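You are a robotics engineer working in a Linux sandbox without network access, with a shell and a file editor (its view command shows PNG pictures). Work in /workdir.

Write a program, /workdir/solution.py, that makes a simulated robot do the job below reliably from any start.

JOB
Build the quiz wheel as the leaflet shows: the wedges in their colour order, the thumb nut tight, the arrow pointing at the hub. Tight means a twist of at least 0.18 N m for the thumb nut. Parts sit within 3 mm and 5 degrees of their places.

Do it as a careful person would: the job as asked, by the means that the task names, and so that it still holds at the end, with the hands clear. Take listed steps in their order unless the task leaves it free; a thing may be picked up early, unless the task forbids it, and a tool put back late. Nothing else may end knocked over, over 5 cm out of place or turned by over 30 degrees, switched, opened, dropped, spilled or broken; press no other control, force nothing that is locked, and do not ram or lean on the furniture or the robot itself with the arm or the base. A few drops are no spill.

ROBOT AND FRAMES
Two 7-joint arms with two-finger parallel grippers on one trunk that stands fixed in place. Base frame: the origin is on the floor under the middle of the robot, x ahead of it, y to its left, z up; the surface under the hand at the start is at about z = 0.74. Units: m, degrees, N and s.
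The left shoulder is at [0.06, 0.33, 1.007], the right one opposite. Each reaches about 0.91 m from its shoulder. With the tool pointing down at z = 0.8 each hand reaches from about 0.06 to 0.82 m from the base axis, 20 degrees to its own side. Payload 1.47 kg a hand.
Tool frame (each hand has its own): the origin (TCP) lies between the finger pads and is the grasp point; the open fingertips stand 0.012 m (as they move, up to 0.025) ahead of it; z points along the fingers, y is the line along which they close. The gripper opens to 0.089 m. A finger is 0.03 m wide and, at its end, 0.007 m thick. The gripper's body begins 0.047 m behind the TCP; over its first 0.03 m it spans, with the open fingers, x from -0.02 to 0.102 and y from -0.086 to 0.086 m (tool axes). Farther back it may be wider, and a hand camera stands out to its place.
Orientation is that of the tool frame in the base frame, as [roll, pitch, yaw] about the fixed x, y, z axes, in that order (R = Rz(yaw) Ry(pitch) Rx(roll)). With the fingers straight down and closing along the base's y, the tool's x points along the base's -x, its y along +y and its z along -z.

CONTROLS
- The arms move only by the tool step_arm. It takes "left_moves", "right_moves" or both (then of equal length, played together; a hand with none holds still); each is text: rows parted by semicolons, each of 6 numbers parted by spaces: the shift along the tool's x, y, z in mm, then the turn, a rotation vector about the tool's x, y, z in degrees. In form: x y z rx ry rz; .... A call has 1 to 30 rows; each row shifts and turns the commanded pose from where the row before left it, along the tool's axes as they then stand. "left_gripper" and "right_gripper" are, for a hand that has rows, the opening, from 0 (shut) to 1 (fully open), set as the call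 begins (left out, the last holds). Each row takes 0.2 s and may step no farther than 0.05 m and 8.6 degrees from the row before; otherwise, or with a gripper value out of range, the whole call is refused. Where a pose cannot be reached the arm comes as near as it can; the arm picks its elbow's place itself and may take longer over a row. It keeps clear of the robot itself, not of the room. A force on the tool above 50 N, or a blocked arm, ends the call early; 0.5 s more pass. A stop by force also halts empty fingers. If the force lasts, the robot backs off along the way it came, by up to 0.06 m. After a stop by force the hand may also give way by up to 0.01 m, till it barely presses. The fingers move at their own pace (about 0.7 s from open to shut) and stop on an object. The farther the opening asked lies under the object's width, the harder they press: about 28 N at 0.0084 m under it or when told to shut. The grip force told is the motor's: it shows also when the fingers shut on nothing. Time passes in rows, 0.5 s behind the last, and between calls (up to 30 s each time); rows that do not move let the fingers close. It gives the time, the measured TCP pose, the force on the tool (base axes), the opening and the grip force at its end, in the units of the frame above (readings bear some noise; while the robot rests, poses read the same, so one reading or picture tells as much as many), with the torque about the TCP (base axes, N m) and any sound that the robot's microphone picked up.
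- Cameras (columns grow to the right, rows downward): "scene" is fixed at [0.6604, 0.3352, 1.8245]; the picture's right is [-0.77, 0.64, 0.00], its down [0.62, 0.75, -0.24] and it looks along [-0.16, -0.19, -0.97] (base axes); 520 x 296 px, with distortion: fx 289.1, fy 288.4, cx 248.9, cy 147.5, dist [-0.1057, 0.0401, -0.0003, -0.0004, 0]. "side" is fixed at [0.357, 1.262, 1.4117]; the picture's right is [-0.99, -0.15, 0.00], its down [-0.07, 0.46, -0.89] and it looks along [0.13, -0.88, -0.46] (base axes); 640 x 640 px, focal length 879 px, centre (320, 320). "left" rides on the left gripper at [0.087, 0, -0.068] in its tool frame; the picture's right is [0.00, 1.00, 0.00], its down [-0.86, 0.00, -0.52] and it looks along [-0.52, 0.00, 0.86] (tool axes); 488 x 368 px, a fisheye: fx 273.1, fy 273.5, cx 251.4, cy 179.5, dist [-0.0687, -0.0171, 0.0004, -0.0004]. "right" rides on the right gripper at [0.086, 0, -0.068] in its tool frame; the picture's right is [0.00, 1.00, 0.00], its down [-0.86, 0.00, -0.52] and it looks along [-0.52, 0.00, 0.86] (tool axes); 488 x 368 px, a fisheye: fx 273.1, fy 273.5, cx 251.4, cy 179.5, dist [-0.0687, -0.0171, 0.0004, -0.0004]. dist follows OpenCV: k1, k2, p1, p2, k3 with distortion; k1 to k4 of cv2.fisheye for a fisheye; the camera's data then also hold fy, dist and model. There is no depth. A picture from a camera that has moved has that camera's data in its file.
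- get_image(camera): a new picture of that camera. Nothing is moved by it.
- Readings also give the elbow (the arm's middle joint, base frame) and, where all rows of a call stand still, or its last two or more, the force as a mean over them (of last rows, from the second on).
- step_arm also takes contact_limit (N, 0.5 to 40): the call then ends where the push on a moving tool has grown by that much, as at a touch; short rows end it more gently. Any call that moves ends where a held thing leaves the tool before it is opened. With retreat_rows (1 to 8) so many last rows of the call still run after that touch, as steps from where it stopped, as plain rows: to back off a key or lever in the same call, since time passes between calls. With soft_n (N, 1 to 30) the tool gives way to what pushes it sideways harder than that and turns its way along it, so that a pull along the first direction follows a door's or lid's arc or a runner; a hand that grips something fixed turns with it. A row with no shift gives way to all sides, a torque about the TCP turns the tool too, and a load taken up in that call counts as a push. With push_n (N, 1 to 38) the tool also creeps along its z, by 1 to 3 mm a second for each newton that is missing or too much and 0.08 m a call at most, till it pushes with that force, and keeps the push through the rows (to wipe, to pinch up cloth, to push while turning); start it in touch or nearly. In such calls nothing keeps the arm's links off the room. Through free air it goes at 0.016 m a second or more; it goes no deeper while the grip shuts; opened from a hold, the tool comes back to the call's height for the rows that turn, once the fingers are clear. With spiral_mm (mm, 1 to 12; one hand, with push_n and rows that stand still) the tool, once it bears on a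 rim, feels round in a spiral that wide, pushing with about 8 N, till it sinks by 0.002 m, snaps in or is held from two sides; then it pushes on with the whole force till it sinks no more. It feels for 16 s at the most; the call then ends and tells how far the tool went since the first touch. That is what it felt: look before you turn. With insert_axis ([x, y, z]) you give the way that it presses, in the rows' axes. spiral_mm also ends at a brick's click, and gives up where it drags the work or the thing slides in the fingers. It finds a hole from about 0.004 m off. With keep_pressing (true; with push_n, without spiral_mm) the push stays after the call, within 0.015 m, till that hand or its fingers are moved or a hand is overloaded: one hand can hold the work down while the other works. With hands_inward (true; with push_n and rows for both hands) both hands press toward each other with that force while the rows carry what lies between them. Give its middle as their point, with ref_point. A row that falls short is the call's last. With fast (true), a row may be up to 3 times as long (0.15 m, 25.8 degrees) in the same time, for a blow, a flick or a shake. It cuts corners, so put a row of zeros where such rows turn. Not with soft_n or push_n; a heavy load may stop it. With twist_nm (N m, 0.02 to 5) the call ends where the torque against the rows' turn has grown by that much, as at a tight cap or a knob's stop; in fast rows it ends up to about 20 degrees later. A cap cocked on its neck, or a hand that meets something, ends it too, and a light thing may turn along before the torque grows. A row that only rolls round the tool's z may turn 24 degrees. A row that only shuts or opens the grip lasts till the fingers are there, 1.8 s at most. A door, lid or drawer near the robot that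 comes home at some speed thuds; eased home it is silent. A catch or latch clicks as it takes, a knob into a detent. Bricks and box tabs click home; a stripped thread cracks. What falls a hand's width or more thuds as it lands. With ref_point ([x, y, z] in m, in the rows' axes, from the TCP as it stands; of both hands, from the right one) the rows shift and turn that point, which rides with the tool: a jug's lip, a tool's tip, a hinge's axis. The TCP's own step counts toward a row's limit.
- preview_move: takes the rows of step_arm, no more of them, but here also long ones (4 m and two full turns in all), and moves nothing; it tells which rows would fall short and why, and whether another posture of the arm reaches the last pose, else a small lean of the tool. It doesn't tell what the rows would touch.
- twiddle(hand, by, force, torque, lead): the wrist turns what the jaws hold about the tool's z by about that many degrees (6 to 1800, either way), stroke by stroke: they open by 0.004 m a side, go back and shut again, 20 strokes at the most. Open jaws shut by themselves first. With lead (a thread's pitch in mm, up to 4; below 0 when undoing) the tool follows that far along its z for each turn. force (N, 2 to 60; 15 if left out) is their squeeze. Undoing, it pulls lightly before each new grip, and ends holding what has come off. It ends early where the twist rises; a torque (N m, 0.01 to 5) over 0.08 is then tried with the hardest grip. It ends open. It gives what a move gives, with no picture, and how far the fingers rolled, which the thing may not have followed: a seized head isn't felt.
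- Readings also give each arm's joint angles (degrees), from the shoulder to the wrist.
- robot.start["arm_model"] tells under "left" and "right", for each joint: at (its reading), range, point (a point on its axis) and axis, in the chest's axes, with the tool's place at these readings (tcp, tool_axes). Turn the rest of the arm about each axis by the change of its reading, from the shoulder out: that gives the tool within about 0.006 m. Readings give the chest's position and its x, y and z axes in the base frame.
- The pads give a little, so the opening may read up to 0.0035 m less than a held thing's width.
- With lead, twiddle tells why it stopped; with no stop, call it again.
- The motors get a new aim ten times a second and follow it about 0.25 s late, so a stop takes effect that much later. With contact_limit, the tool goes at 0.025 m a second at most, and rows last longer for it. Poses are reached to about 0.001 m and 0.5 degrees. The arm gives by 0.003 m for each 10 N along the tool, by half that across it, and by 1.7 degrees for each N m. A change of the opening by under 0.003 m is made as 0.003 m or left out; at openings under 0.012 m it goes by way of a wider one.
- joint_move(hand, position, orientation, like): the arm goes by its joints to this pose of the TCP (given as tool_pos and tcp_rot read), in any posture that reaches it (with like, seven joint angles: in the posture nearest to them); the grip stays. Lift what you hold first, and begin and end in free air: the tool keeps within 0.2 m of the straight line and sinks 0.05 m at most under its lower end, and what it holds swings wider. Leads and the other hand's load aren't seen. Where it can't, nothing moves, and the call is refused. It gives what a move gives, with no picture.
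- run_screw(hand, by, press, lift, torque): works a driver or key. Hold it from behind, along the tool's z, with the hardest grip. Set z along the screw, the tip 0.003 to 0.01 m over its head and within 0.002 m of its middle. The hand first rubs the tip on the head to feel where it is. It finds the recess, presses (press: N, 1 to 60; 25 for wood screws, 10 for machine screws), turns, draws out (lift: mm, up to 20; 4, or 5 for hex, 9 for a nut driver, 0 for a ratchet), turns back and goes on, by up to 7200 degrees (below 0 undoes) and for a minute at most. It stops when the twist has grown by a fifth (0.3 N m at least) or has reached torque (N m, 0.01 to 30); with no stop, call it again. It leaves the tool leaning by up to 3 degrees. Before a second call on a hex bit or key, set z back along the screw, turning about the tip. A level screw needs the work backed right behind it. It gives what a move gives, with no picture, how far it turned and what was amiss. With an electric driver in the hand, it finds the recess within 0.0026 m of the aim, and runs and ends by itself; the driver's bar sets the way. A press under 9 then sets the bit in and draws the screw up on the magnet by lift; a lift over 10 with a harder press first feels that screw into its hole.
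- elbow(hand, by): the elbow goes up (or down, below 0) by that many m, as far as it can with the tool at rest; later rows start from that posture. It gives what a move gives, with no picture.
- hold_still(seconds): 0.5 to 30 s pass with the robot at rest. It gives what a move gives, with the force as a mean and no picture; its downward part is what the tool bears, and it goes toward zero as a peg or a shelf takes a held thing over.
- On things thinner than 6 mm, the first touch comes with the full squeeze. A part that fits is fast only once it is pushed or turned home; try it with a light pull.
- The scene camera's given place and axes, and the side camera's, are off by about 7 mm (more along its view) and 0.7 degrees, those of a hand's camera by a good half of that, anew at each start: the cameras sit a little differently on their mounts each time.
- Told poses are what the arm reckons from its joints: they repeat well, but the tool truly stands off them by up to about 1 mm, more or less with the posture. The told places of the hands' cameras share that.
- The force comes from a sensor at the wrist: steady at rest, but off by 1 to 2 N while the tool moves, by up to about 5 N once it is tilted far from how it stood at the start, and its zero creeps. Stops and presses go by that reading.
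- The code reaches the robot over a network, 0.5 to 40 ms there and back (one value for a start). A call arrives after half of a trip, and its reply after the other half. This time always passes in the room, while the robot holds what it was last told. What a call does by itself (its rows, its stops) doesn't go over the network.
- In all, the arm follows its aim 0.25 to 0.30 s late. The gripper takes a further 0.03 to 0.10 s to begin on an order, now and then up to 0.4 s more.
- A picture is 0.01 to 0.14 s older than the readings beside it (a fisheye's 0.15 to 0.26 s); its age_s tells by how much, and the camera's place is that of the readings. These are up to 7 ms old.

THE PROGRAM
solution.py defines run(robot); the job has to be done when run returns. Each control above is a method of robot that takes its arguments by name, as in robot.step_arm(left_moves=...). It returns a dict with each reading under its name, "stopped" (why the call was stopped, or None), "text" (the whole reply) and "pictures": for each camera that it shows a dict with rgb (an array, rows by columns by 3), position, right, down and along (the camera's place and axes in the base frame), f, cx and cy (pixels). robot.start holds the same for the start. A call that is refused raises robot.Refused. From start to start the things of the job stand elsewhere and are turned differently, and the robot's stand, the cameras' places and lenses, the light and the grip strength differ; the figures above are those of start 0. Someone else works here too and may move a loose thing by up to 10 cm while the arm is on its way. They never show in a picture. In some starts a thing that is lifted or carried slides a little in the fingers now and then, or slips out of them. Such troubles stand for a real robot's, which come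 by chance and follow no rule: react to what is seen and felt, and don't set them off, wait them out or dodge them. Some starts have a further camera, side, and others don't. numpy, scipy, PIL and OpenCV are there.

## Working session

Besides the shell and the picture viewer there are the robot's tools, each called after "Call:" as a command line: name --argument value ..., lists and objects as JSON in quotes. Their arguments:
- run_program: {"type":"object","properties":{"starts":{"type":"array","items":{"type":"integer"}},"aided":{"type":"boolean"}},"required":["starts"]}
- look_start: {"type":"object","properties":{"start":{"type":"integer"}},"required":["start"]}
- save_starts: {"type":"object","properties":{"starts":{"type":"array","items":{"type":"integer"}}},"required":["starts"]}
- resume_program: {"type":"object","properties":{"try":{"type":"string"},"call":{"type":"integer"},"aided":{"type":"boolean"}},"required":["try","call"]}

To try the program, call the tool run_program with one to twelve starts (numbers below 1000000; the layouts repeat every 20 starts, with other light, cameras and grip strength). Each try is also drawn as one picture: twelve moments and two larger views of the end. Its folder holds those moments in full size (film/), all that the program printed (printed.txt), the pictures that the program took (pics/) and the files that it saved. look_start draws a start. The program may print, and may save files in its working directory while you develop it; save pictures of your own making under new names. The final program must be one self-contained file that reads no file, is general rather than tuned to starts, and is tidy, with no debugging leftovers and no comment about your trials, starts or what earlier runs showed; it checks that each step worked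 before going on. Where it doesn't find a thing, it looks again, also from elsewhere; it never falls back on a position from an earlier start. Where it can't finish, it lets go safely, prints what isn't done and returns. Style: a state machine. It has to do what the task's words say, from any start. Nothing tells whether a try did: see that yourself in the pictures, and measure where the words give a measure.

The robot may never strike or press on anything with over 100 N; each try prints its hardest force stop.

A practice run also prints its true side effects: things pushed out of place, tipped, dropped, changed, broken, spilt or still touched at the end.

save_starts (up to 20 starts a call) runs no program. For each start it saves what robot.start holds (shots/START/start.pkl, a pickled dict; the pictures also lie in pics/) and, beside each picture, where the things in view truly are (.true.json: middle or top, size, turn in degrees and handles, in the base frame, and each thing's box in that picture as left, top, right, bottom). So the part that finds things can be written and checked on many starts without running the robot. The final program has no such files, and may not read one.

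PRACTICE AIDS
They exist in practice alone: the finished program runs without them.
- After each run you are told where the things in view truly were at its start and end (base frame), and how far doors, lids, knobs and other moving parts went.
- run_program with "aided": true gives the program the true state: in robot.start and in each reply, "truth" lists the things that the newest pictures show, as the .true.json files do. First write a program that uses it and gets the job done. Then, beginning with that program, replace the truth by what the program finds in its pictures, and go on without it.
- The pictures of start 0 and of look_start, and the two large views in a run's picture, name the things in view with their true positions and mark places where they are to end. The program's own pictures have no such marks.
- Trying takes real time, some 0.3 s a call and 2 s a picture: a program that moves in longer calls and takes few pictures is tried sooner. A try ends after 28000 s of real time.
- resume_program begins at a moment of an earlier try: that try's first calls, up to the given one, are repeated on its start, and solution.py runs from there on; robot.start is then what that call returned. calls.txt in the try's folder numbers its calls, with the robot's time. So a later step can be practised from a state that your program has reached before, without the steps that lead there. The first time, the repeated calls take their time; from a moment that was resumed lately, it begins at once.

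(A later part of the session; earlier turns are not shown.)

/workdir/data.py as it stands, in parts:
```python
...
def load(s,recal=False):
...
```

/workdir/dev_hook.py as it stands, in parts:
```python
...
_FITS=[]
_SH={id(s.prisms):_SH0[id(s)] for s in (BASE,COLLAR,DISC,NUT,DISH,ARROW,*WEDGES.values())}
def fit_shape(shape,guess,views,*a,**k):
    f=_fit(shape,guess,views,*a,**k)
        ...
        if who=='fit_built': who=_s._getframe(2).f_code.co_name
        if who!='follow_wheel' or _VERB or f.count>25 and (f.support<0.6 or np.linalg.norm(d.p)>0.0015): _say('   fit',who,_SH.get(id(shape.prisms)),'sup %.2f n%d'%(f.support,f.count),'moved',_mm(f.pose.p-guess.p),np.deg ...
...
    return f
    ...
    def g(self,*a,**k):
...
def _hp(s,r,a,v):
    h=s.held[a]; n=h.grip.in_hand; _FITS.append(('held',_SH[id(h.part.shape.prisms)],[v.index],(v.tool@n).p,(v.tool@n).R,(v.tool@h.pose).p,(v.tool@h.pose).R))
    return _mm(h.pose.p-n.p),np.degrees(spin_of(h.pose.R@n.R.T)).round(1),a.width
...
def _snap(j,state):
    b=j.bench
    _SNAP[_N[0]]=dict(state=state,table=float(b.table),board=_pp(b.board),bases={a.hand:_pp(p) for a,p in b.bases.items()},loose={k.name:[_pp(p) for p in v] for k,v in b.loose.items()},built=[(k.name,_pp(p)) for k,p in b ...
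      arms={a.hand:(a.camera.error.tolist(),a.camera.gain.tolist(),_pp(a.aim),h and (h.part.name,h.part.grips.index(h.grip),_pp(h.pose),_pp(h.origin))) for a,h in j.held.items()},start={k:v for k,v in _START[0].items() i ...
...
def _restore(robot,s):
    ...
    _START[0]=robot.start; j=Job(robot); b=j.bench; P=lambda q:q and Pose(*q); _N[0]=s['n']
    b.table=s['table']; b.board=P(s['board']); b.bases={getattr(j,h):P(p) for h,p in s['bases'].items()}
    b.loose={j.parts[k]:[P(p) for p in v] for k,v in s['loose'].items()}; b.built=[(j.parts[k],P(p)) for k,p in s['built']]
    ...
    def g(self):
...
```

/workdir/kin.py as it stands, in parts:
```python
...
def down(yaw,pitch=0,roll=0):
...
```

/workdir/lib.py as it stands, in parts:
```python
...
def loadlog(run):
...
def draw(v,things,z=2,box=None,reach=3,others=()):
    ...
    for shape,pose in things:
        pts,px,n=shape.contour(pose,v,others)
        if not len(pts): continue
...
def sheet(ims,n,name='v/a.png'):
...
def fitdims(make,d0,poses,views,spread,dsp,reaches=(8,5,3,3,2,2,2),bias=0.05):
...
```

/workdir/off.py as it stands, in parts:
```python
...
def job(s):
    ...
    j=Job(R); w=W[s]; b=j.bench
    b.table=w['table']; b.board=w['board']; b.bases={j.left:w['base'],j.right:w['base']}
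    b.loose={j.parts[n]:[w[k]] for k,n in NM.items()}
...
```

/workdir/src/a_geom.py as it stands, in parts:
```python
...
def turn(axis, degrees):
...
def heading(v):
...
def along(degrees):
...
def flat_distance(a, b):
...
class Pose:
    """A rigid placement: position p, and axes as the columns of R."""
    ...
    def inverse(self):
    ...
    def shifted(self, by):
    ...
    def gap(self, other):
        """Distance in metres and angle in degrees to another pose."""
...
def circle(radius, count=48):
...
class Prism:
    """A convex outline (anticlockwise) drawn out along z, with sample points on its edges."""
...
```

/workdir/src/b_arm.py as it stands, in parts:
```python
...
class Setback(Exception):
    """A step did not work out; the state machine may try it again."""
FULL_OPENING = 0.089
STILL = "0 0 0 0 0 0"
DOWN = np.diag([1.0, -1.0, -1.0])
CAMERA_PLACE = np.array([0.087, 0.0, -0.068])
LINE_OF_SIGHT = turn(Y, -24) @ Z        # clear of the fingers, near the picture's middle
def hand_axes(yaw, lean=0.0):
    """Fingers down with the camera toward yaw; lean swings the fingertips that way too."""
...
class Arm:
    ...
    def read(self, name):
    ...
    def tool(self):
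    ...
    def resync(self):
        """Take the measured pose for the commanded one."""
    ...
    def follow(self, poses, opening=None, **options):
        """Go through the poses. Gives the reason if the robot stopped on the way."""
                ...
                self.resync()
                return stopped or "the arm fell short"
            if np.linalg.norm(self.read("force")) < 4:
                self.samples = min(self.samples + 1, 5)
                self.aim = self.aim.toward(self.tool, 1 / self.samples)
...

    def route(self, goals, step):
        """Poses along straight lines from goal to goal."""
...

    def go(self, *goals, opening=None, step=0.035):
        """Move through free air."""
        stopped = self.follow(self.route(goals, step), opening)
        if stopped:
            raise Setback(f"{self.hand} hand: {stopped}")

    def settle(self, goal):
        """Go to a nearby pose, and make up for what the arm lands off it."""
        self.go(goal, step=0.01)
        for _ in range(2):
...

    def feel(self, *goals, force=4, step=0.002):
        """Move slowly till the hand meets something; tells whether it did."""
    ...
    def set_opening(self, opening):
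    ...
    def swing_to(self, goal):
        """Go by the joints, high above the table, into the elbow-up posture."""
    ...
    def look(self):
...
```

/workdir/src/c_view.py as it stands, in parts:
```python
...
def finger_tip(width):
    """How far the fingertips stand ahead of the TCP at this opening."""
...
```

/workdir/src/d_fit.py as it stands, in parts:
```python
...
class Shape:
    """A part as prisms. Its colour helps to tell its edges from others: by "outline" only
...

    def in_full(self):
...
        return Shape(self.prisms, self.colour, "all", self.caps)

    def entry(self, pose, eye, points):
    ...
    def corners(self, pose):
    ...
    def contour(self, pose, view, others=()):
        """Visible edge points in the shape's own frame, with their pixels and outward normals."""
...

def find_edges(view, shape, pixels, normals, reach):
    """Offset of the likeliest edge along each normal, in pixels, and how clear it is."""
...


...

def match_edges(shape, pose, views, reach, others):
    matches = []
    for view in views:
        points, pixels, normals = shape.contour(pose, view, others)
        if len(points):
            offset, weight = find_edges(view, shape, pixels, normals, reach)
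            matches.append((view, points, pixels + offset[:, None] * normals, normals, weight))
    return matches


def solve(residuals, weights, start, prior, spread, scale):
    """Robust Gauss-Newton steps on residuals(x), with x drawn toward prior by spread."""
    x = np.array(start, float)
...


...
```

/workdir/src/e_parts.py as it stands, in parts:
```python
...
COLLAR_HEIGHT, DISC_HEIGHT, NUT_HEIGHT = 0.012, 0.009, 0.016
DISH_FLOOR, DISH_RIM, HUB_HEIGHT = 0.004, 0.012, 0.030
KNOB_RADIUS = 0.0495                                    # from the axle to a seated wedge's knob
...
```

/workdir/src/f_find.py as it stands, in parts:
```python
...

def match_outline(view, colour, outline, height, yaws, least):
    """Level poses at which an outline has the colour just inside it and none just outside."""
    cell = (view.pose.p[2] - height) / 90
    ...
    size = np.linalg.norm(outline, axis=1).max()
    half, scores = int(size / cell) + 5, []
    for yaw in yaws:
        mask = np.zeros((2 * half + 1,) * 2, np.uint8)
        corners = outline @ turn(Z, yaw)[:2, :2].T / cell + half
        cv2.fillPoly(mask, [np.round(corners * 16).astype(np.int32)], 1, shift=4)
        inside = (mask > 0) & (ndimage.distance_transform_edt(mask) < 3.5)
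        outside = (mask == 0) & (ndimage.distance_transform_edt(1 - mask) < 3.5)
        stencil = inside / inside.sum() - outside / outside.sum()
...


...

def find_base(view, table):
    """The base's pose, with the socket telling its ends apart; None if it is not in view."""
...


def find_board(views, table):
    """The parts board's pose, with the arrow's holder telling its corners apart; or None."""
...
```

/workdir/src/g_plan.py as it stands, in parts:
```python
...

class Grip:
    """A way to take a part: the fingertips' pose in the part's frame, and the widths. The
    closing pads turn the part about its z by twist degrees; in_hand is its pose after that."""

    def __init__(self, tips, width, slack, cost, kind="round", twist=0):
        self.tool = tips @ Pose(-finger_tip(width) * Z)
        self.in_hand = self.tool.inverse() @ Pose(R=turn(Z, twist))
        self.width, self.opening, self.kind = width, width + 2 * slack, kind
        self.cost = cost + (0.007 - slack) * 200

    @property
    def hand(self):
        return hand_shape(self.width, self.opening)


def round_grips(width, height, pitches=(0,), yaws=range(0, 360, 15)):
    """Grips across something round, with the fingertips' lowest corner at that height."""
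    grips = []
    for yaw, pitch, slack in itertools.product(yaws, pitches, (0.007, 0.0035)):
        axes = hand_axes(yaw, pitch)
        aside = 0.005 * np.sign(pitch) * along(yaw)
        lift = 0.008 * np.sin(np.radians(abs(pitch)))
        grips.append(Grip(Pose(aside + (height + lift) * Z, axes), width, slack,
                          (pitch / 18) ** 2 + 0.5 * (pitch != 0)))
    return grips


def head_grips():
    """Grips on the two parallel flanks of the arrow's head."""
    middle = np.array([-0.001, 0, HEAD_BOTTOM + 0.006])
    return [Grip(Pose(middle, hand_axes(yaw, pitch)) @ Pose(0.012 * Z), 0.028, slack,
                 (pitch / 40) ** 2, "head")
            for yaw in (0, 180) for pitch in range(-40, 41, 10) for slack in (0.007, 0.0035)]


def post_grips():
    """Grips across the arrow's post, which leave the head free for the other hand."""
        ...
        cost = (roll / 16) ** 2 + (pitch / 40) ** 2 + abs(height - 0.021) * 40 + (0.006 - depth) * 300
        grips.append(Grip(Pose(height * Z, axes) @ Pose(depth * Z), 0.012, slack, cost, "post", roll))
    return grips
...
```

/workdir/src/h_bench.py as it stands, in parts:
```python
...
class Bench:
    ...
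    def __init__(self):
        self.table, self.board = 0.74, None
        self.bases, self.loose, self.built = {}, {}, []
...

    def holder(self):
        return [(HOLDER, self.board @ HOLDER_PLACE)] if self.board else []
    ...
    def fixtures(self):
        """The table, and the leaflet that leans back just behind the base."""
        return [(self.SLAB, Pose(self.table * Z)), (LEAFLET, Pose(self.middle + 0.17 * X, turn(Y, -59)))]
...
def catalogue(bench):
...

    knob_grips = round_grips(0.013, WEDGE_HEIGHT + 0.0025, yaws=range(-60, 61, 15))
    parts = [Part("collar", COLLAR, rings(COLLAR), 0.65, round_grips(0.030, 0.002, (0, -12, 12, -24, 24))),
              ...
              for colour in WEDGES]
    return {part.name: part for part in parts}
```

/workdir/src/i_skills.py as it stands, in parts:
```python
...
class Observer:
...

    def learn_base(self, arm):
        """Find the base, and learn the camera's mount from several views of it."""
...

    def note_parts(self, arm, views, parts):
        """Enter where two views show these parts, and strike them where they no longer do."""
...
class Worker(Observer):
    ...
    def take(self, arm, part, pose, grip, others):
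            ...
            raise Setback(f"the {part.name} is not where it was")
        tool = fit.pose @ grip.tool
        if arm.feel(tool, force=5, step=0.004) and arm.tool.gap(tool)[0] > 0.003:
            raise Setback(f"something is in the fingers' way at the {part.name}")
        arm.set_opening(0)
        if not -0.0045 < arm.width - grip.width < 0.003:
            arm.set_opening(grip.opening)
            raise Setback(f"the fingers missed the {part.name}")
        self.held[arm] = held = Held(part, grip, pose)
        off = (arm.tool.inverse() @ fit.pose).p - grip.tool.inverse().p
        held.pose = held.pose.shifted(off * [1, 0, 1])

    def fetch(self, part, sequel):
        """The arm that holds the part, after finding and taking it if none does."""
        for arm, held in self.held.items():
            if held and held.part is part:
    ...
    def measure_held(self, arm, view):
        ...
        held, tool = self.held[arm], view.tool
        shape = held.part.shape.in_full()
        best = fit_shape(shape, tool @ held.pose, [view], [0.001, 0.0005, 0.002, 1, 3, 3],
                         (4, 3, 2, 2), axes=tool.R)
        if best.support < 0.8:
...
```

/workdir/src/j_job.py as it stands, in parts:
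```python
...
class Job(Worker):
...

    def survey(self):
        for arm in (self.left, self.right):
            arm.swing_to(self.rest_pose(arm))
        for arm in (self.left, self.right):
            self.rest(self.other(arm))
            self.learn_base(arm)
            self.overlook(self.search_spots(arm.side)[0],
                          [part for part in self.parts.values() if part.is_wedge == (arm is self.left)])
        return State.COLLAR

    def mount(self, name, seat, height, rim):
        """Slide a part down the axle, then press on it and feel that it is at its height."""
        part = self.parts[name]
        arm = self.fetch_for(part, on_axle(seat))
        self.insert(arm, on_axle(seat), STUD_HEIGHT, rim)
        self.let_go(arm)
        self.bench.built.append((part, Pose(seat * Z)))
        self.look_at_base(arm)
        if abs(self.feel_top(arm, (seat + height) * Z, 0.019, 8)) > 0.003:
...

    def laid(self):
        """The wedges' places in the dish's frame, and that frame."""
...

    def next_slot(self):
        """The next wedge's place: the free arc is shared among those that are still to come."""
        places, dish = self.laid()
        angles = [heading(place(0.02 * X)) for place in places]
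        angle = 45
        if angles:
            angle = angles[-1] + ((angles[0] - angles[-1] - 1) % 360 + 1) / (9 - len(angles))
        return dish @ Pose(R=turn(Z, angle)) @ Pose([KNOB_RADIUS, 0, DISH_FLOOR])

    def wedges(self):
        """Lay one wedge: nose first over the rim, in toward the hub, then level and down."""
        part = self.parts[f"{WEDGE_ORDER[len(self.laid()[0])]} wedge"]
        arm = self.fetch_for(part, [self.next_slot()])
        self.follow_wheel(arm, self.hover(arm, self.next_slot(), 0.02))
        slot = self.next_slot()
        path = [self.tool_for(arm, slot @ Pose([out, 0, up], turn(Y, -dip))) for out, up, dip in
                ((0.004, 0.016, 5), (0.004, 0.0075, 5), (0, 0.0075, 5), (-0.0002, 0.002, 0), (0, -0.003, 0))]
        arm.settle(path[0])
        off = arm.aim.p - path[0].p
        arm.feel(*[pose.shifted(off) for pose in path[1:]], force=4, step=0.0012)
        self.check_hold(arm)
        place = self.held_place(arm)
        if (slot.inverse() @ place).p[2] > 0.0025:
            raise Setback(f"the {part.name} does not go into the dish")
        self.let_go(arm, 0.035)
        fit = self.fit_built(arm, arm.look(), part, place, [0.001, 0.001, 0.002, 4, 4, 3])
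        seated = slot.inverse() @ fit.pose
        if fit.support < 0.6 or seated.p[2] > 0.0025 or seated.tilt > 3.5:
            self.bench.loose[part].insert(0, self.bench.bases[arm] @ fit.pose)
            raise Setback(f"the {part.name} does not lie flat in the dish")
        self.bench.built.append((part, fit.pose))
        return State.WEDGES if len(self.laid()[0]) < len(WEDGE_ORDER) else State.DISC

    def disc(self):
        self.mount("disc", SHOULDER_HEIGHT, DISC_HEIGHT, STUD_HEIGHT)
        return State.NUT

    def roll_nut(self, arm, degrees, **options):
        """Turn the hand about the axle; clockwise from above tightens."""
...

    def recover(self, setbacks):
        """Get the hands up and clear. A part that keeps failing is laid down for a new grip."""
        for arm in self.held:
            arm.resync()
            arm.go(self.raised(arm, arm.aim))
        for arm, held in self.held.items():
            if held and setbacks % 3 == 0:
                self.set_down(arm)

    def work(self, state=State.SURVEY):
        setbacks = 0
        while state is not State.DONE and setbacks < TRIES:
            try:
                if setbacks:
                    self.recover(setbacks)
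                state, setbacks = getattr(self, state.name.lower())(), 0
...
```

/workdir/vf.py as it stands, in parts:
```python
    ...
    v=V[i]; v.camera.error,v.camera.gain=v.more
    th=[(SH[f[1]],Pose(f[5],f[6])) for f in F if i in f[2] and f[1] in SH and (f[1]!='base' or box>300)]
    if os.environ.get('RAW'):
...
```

```bash
cd /workdir && python3 - <<'EOF'
def sub(f,*pairs):
    s=open(f).read()
    for a,b in zip(pairs[::2],pairs[1::2]):
        assert s.count(a)==1,(f,a,s.count(a))
        s=s.replace(a,b)
    open(f,'w').write(s)
open('ed.py','w').write('''def sub(f,*pairs):
    f='/workdir/'+f; s=open(f).read()
    for a,b in zip(pairs[::2],pairs[1::2]):
        assert s.count(a)==1,(f,a,s.count(a))
        s=s.replace(a,b)
    open(f,'w').write(s)
def between(f,a,b,new):
    f='/workdir/'+f; s=open(f).read(); i=s.index(a); j=s.index(b,i) if b else len(s)
    open(f,'w').write(s[:i]+new+s[j:])
''')
exec(open('ed.py').read())
between('src/b_arm.py','    def go(self','    def settle','''    def go(self, *goals, opening=None, step=0.035):
        """Move through free air. An arm that only fell short gets a second try."""
        stopped = self.follow(self.route(goals, step), opening)
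        if stopped == FELL_SHORT and self.aim.gap(goals[-1])[0] < 0.02:
            stopped = self.follow(self.route(goals[-1:], step))
        if stopped:
            raise Setback(f"{self.hand} hand: {stopped}")

''')
sub('src/b_arm.py','return stopped or "the arm fell short"','return stopped or FELL_SHORT','STILL = "0 0 0 0 0 0"\n','STILL = "0 0 0 0 0 0"\nFELL_SHORT = "the arm fell short"\n',
 '''            if np.linalg.norm(self.read("force")) < 4:
''','''            if distance > 0.0015:
                self.samples = 0
            if np.linalg.norm(self.read("force")) < 4:
''')
sub('src/d_fit.py','''    def in_full(self):
        """The same shape with all its edges in use, for a close fit from a good guess."""
        return Shape(self.prisms, self.colour, "all", self.caps)
''','''    @property
    def members(self):
        return [(self, Pose())]

    def using(self, edges):
        return Shape(self.prisms, self.colour, edges, self.caps)
''','''def find_edges(view''','''class Group:
    """Shapes at fixed places in one frame, to be fitted as a whole."""

    def __init__(self, members):
        self.members = members


def find_edges(view''')
between('src/d_fit.py','def match_edges','def solve','''def match_edges(shape, pose, views, reach, others):
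    matches, members = [], shape.members
    for view, (member, place) in itertools.product(views, members):
        around = [(other, pose @ where) for other, where in members if where is not place]
        points, pixels, normals = member.contour(pose @ place, view, around + list(others))
        if len(points):
            offset, weight = find_edges(view, member, pixels, normals, reach)
            matches.append((view, place(points), pixels + offset[:, None] * normals, normals, weight))
    return matches


''')
sub('src/e_parts.py','DISH_FLOOR, DISH_RIM, HUB_HEIGHT = 0.004,','DISH_FLOOR, DISH_RIM, HUB_HEIGHT = 0.0045,')
sub('src/f_find.py','def match_outline(view, colour, outline, height, yaws, least):\n    """Level poses at which an outline has the colour just inside it and none just outside."""',
 'def match_outline(view, colour, outline, height, yaws, least, hidden=0.0):\n    """Level poses at which an outline has the colour just inside it and none just outside,\n    leaving out what lies within the hidden radius."""',
 '''    half, scores = int(size / cell) + 5, []
''','''    half, scores = int(size / cell) + 5, []
    shown = np.hypot(*np.mgrid[-half:half + 1, -half:half + 1]) * cell >= hidden
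''','inside = (mask > 0) &','inside = shown & (mask > 0) &','outside = (mask == 0) &','outside = shown & (mask == 0) &')
between('src/f_find.py','def find_base','def find_board','''def find_base(view, table, covered=False):
    """The base's pose, with the socket telling its ends apart; None if it is not in view.
    It may be covered by the dish."""
    middle = BASE_OUTLINE.mean(0)
    shape = Group(BASE.members + [(DISH.using("top"), Pose(COLLAR_HEIGHT * Z))] * covered)
    fits = []
    for guess in match_outline(view, "wood", BASE_OUTLINE - middle, table + BASE_HEIGHT,
                               range(-90, 90, 4), 0.45 - 0.1 * covered, 0.118 * covered):
        for half_turn in (0, 180):
            pose = guess @ Pose(R=turn(Z, half_turn)) @ Pose(-np.r_[middle, 0])
            fit = fit_shape(shape, pose, [view], level(0.01, 0.01, 5))
            socket = hole_contrast(view, fit.pose(SOCKET_DISTANCE * X), 0.014)
            if socket > 0.3 and fit.support > 0.7:
                fits.append(fit)
    return next((fit.pose for fit in best_apart(fits, 0.1, 110)), None)


''')
between('src/g_plan.py','class Grip:','def head_grips','''class Grip:
    """A way to take a part: the fingertips' pose in the part's frame, and the widths. The
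    hand may sink on from there till the fingertips rest on the part, and the closing pads
    may twist the part about its z. in_hand is its pose in the tool frame after that."""

    def __init__(self, tips, width, slack, cost, kind="round", sink=0.0, twist=0):
        self.tool = tips @ Pose(-finger_tip(width) * Z)
        self.in_hand = (self.tool @ Pose(sink * Z)).inverse() @ Pose(R=turn(Z, twist))
        self.width, self.opening, self.kind, self.sink = width, width + 2 * slack, kind, sink
        self.cost = cost + (0.007 - slack) * 200

    @property
    def hand(self):
        return hand_shape(self.width, self.opening)


def round_grips(width, heights, lean=0):
    """Grips across something round, with the fingertips near the first height if they can."""
    grips = []
    for yaw, pitch, height, slack in itertools.product(
            range(0, 360, 15), range(-lean, lean + 1, 12), heights, (0.007, 0.0035)):
        aside = 0.005 * np.sign(pitch) * along(yaw)
        lift = 0.008 * np.sin(np.radians(abs(pitch)))
        grips.append(Grip(Pose(aside + (height + lift) * Z, hand_axes(yaw, pitch)), width, slack,
                          (pitch / 18) ** 2 + 0.5 * (pitch != 0) + 600 * abs(height - heights[0])))
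    return grips


def knob_grips():
    """Grips on a wedge's knob, best with the camera over the wedge."""
    return [Grip(Pose((WEDGE_HEIGHT + 0.0025) * Z, hand_axes(yaw)), 0.013, slack, (yaw / 75) ** 4,
                 sink=0.0025)
            for yaw in range(-120, 121, 10) for slack in (0.007, 0.0035)]


''')
sub('src/g_plan.py','"post", roll))','"post", twist=roll))')
between('src/h_bench.py','    knob_grips = round_grips','    return {part.name','''    def dish(views):
        return find_dish(views, bench.table)

    parts = [Part("collar", COLLAR, rings(COLLAR), 0.65, round_grips(0.030, (0.002, 0.005), 48)),
             Part("dish", DISH, dish, 0.7, round_grips(0.040, (0.012,))),
             Part("disc", DISC, rings(DISC), 0.55, round_grips(0.046, (0.0016, 0.004), 36)),
             Part("nut", NUT, rings(NUT), 0.75, round_grips(0.0315, (0.005, 0.008))),
             Part("arrow", ARROW, arrow, 0.8, head_grips() + post_grips() + point_grips())]
    parts += [Part(f"{colour} wedge", WEDGES[colour], wedges(colour), 0.8, knob_grips())
              for colour in WEDGES]
''')
between('src/h_bench.py','        self.table, self.board = 0.74','    def holder','''        self.table, self.middle, self.board = 0.74, None, None
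        self.bases, self.loose, self.built = {}, {}, []

    def move_base(self, arm, pose):
        move = pose @ self.bases[arm].inverse()
        self.bases = {each: move @ base for each, base in self.bases.items()}

    def assembly(self, arm):
        return [(part.shape, self.bases[arm] @ place) for part, place in self.built]

    def tops(self, wanted=lambda part: True):
        """The assembled parts as they show from above, with their places on the base."""
        return [(part.shape.using("top"), place) for part, place in self.built if wanted(part)]

    def wedge_places(self):
        return [place for part, place in self.built if part.is_wedge]

''')
sub('src/h_bench.py','the leaflet that leans back just behind the base','the leaflet that leans back just behind the middle of the work')
between('src/i_skills.py','    def learn_base','    def note_parts','''    def search_base(self, arm):
        """A view that shows the base, and the base's pose."""
        covered = any(part.shape is DISH for part, _ in self.bench.built)
        spots = [(0.48, 0.0), (0.40, 0.15), (0.40, -0.15), (0.60, 0.15), (0.60, -0.15)]
        for x, y in [base.p[:2] for base in self.bench.bases.values()][:1] + spots:
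            view = self.look_from(arm, np.array([x, y, self.bench.table]), FAR)
            balance_colours(view)
            base = find_base(view, self.bench.table, covered)
            if base:
                return view, base
        raise Setback("the base is nowhere in view")

    def learn_base(self, arm):
        """Find the base, and learn the camera's mount from several views of it."""
        view, base = self.search_base(arm)
        middle = base(np.r_[BASE_OUTLINE.mean(0), 0])
        views = [view] + [self.look_from(arm, middle, 0.26, roll * arm.side, lean)
                          for roll, lean in ((-110, -5), (0, 0), (60, 40), (110, 0))]
        base, support = calibrate(arm.camera, views, BASE, base)
        if support < 0.9 or any(flat_distance(base.p, other.p) > 0.005 or base.gap(other)[1] > 1.5
                                for other in self.bench.bases.values()):
            raise Setback("the views of the base do not agree")
        self.bench.bases[arm], self.bench.table = base, base.p[2] - BASE_HEIGHT

    def load_of(self, arm):
        held = self.held[arm]
        return [(held.part.shape, arm.tool @ held.pose)] if held else []

    def follow_wheel(self, arm, view):
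        """See how far the laid wedges have turned about the axle."""
        bench, base = self.bench, self.bench.bases[arm]
        wheel = Group(bench.tops(lambda part: part.is_wedge))
        others = self.load_of(arm) + [(shape, base @ place) for shape, place
                                      in bench.tops(lambda part: not part.is_wedge)]
        best = Fit(base, 0.0, 0)
        for spun in sorted(range(-180, 180, 6), key=abs):
            fit = fit_shape(wheel, base @ Pose(R=turn(Z, spun)), [view], level(0.001, 0.0001, 5),
                            others=others)
            best = max(best, fit, key=lambda fit: fit.support)
            if fit.support > 0.7 or fit.count < 25 and spun == 0:
                break
        if best.count >= 25 and best.support > 0.55:
            spun = Pose(R=turn(Z, best.pose.yaw - base.yaw))
            bench.built = [(part, spun @ place if part.is_wedge else place) for part, place in bench.built]

    def follow_base(self, arm, view):
        """Bring the base and what is on it up to date from a view that shows enough of them."""
        if self.bench.wedge_places():
            self.follow_wheel(arm, view)
        whole = Group([(BASE.using("all"), Pose())] + self.bench.tops())
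        fit = fit_shape(whole, self.bench.bases[arm], [view], level(0.003, 0.0001, 2), (5, 3, 2, 2),
                        self.load_of(arm))
        if fit.count > 25:
            if fit.support < 0.6:
                raise Setback("the base is not where it was")
            self.bench.move_base(arm, fit.pose)

    def look_at_base(self, arm):
        """A view from above, by which the base is brought up to date even if it was moved."""
        view = self.look_from(arm, self.bench.bases[arm].p, 0.24)
        try:
            self.follow_base(arm, view)
        except Setback:
            self.bench.move_base(arm, self.search_base(arm)[1])
            view = self.look_from(arm, self.bench.bases[arm].p, 0.24)
            self.follow_base(arm, view)
        return view

''')
sub('src/i_skills.py','held.part.shape.in_full()','held.part.shape.using("all")',
 '''[0.001, 0.0005, 0.002, 1, 3, 3],
                         (4, 3, 2, 2), axes=tool.R)''','''[0.001, 0.0005, 0.0003 if held.grip.sink else 0.001, 1, 2, 3],
                         (4, 3, 2, 2), axes=tool.R)''')
between('src/i_skills.py','        tool = fit.pose @ grip.tool\n','    def fetch(self','''        tool = fit.pose @ grip.tool
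        touched = arm.feel(tool @ Pose(2 * grip.sink * Z), step=0.003)
        short = -(tool.inverse() @ arm.tool).p[2]
        if touched and short > 0.003:
            raise Setback(f"something is in the fingers' way at the {part.name}")
        arm.set_opening(0)
        if not -0.0045 < arm.width - grip.width < 0.003:
            arm.set_opening(grip.opening)
            raise Setback(f"the fingers missed the {part.name}")
        self.held[arm] = held = Held(part, grip, pose)
        off = (arm.tool.inverse() @ tool).p
        held.pose = held.pose.shifted(off * [1, 0, not grip.sink])

''')
between('src/j_job.py','    def survey','    def mount','''    def survey(self):
        bench = self.bench
        bench.bases.clear()
        for arm in (self.left, self.right):
            arm.swing_to(self.rest_pose(arm))
        for arm in (self.right, self.left):
            self.rest(self.other(arm))
            self.learn_base(arm)
            if arm is self.right:
                bench.middle = bench.bases[arm](np.r_[BASE_OUTLINE.mean(0), -BASE_HEIGHT])
            self.overlook(self.search_spots(arm.side)[0],
                          [part for part in self.parts.values() if part.is_wedge == (arm is self.left)])
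            if bench.board:
                bench.middle[:2] = np.clip(bench.middle[:2], bench.board.p[:2] + [-0.04, 0.26],
                                           bench.board.p[:2] + [0.03, 0.32])
        return State.COLLAR

''')
between('src/j_job.py','    def laid(self)','    def disc(self)','''    def next_slot(self):
        """The next wedge's place: the free arc is shared among those that are still to come."""
        angles = [heading(place(0.02 * X)) for place in self.bench.wedge_places()]
        angle = 45
        if angles:
            angle = angles[-1] + ((angles[0] - angles[-1] - 1) % 360 + 1) / (9 - len(angles))
        return Pose(R=turn(Z, angle)) @ Pose([KNOB_RADIUS, 0, COLLAR_HEIGHT + DISH_FLOOR])

    def wedges(self):
        """Lay one wedge: nose first over the rim, in toward the hub, then level and down."""
        bench = self.bench
        part = self.parts[f"{WEDGE_ORDER[len(bench.wedge_places())]} wedge"]
        arm = self.fetch_for(part, [self.next_slot()])
        self.hover(arm, self.next_slot(), 0.02)
        slot = self.next_slot()
        path = [self.tool_for(arm, slot @ Pose([out, 0, up], turn(Y, -dip))) for out, up, dip in
                ((0.004, 0.016, 5), (0.004, 0.0075, 5), (0, 0.0075, 5), (-0.0002, 0.002, 0), (0, -0.003, 0))]
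        arm.settle(path[0])
        off = arm.aim.p - path[0].p
        arm.feel(*[pose.shifted(off) for pose in path[1:]], step=0.0012)
        self.check_hold(arm)
        place = self.held_place(arm)
        if place.p[2] > slot.p[2] + 0.0025:
            raise Setback(f"the {part.name} does not go into the dish")
        arm.go(arm.aim.shifted(0.001 * Z))
        self.let_go(arm, 0.035)
        views = [arm.look(), self.look_at_base(arm)]
        base = bench.bases[arm]
        fit = fit_shape(part.shape.using("top"), base @ place, views, [0.002, 0.002, 0.002, 4, 4, 3],
                        (5, 3, 2, 2), bench.assembly(arm))
        place = base.inverse() @ fit.pose
        if fit.support < 0.6 or part.shape.corners(place)[:, 2].min() > slot.p[2] + 0.003 or place.tilt > 3.5:
            bench.loose[part].insert(0, fit.pose)
            raise Setback(f"the {part.name} does not lie flat in the dish")
        bench.built.append((part, Pose([*place.p[:2], slot.p[2]], turn(Z, place.yaw))))
        return State.WEDGES if len(bench.wedge_places()) < len(WEDGE_ORDER) else State.DISC

''')
between('src/j_job.py','    def recover','    def work','''    def recover(self, setbacks):
        """Get the hands up and look at the base afresh. A part that keeps failing is laid down
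        for a new grip."""
        for arm in self.held:
            arm.resync()
            arm.go(self.raised(arm, arm.aim))
        for arm, held in self.held.items():
            if held and setbacks % 3 == 0:
                self.set_down(arm)
        if len(self.bench.bases) == 2:
            arm = self.right if self.held[self.left] else self.left
            self.rest(self.other(arm))
            self.look_at_base(arm)

''')
sub('dev_hook.py',"_SH.get(id(shape.prisms)),'sup","_nm(shape),'sup","_FITS.append((who,_SH.get(id(shape.prisms)),[v.index for v in views],guess.p,guess.R,f.pose.p,f.pose.R))",
 "for m,p in shape.members: _FITS.append((who,_SH.get(id(m.prisms)),[v.index for v in views],(guess@p).p,(guess@p).R,(f.pose@p).p,(f.pose@p).R,m.edges))",
 "def fit_shape(","def _nm(s): return _SH.get(id(s.prisms)) if isinstance(s,Shape) else 'group%d'%len(s.members)\ndef fit_shape(",
 "or np.linalg.norm(d.p)>0.0015)","or np.linalg.norm(d.p)>0.0015 or abs(d.yaw)>1)","(v.tool@h.pose).R))","(v.tool@h.pose).R,'all'))",
 "table=float(b.table),","table=float(b.table),middle=None if b.middle is None else b.middle.tolist(),","b.table=s['table'];","b.table=s['table']; b.middle=np.array(s['middle']);")
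sub('vf.py',"(SH[f[1]],Pose(f[5],f[6])) for f in F if i in f[2] and f[1] in SH and (f[1]!='base' or box>300)]","(SH[f[1]].using(f[7]),Pose(f[5],f[6])) for f in F if i in f[2] and f[1] in SH and f[0] not in('measure_held','follow_wheel') and (f[0]!='follow_base' or box>300)]")
sub('lib.py',"pts,px,n=shape.contour(pose,v,others)","pts,px,n=shape.contour(pose,v,list(others)+[t for t in things if t[1] is not pose and t[0].prisms is not shape.prisms])")
sub('off.py',"b.table=w['table'];","b.table=w['table']; b.middle=w['base']([.015,0,-.022]);")
EOF
./build.sh dev_hook.py dev_run.py
cat > t16.py <<'EOF'
exec(open('data.py').read())
items=[]
for run in ('011_start0','012_start0','012_start12'):
    V,cams,T=loadlog('runs/'+run); F=pickle.load(open(f'runs/{run}/fits.pkl','rb'))
    f=[f for f in F if f[0]=='measure_held' and f[1]=='collar'][0]
    v=V[f[2][0]]; v.camera.error,v.camera.gain=v.more; g=Pose(f[3],f[4])
    mk=lambda d,i:Shape([Prism(circle(d[0],40),d[2],d[3]),Prism(circle(d[1],20),0,d[3],hole=True)],'pale','all')
    d,p=fitdims(mk,[15,7.2,0,12],[g],[v],[.0002,.0005,.0002,.5,.5,.1],1,reaches=(4,3,2,2,2))
    print((p[0].p-g.p)@v.tool.R*1000)
    items.append(draw(v,[(mk(d,0),p[0])],z=5,box=110))
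sheet(items,3)
EOF
python3 t16.py
```

```text
1821 solution.py
dims [14.44  8.37  0.73 13.15] bias -0.0 sup 0.77 mad 0.33
[ 0.27 -0.62 -0.07]
dims [14.75  7.39  1.1  12.51] bias 0.0 sup 0.72 mad 0.41
[ 0.21 -0.46 -0.06]
dims [14.11  6.43 -0.37 13.07] bias 0.0 sup 0.42 mad 1.01
[-0.39  0.47 -0.03]
```

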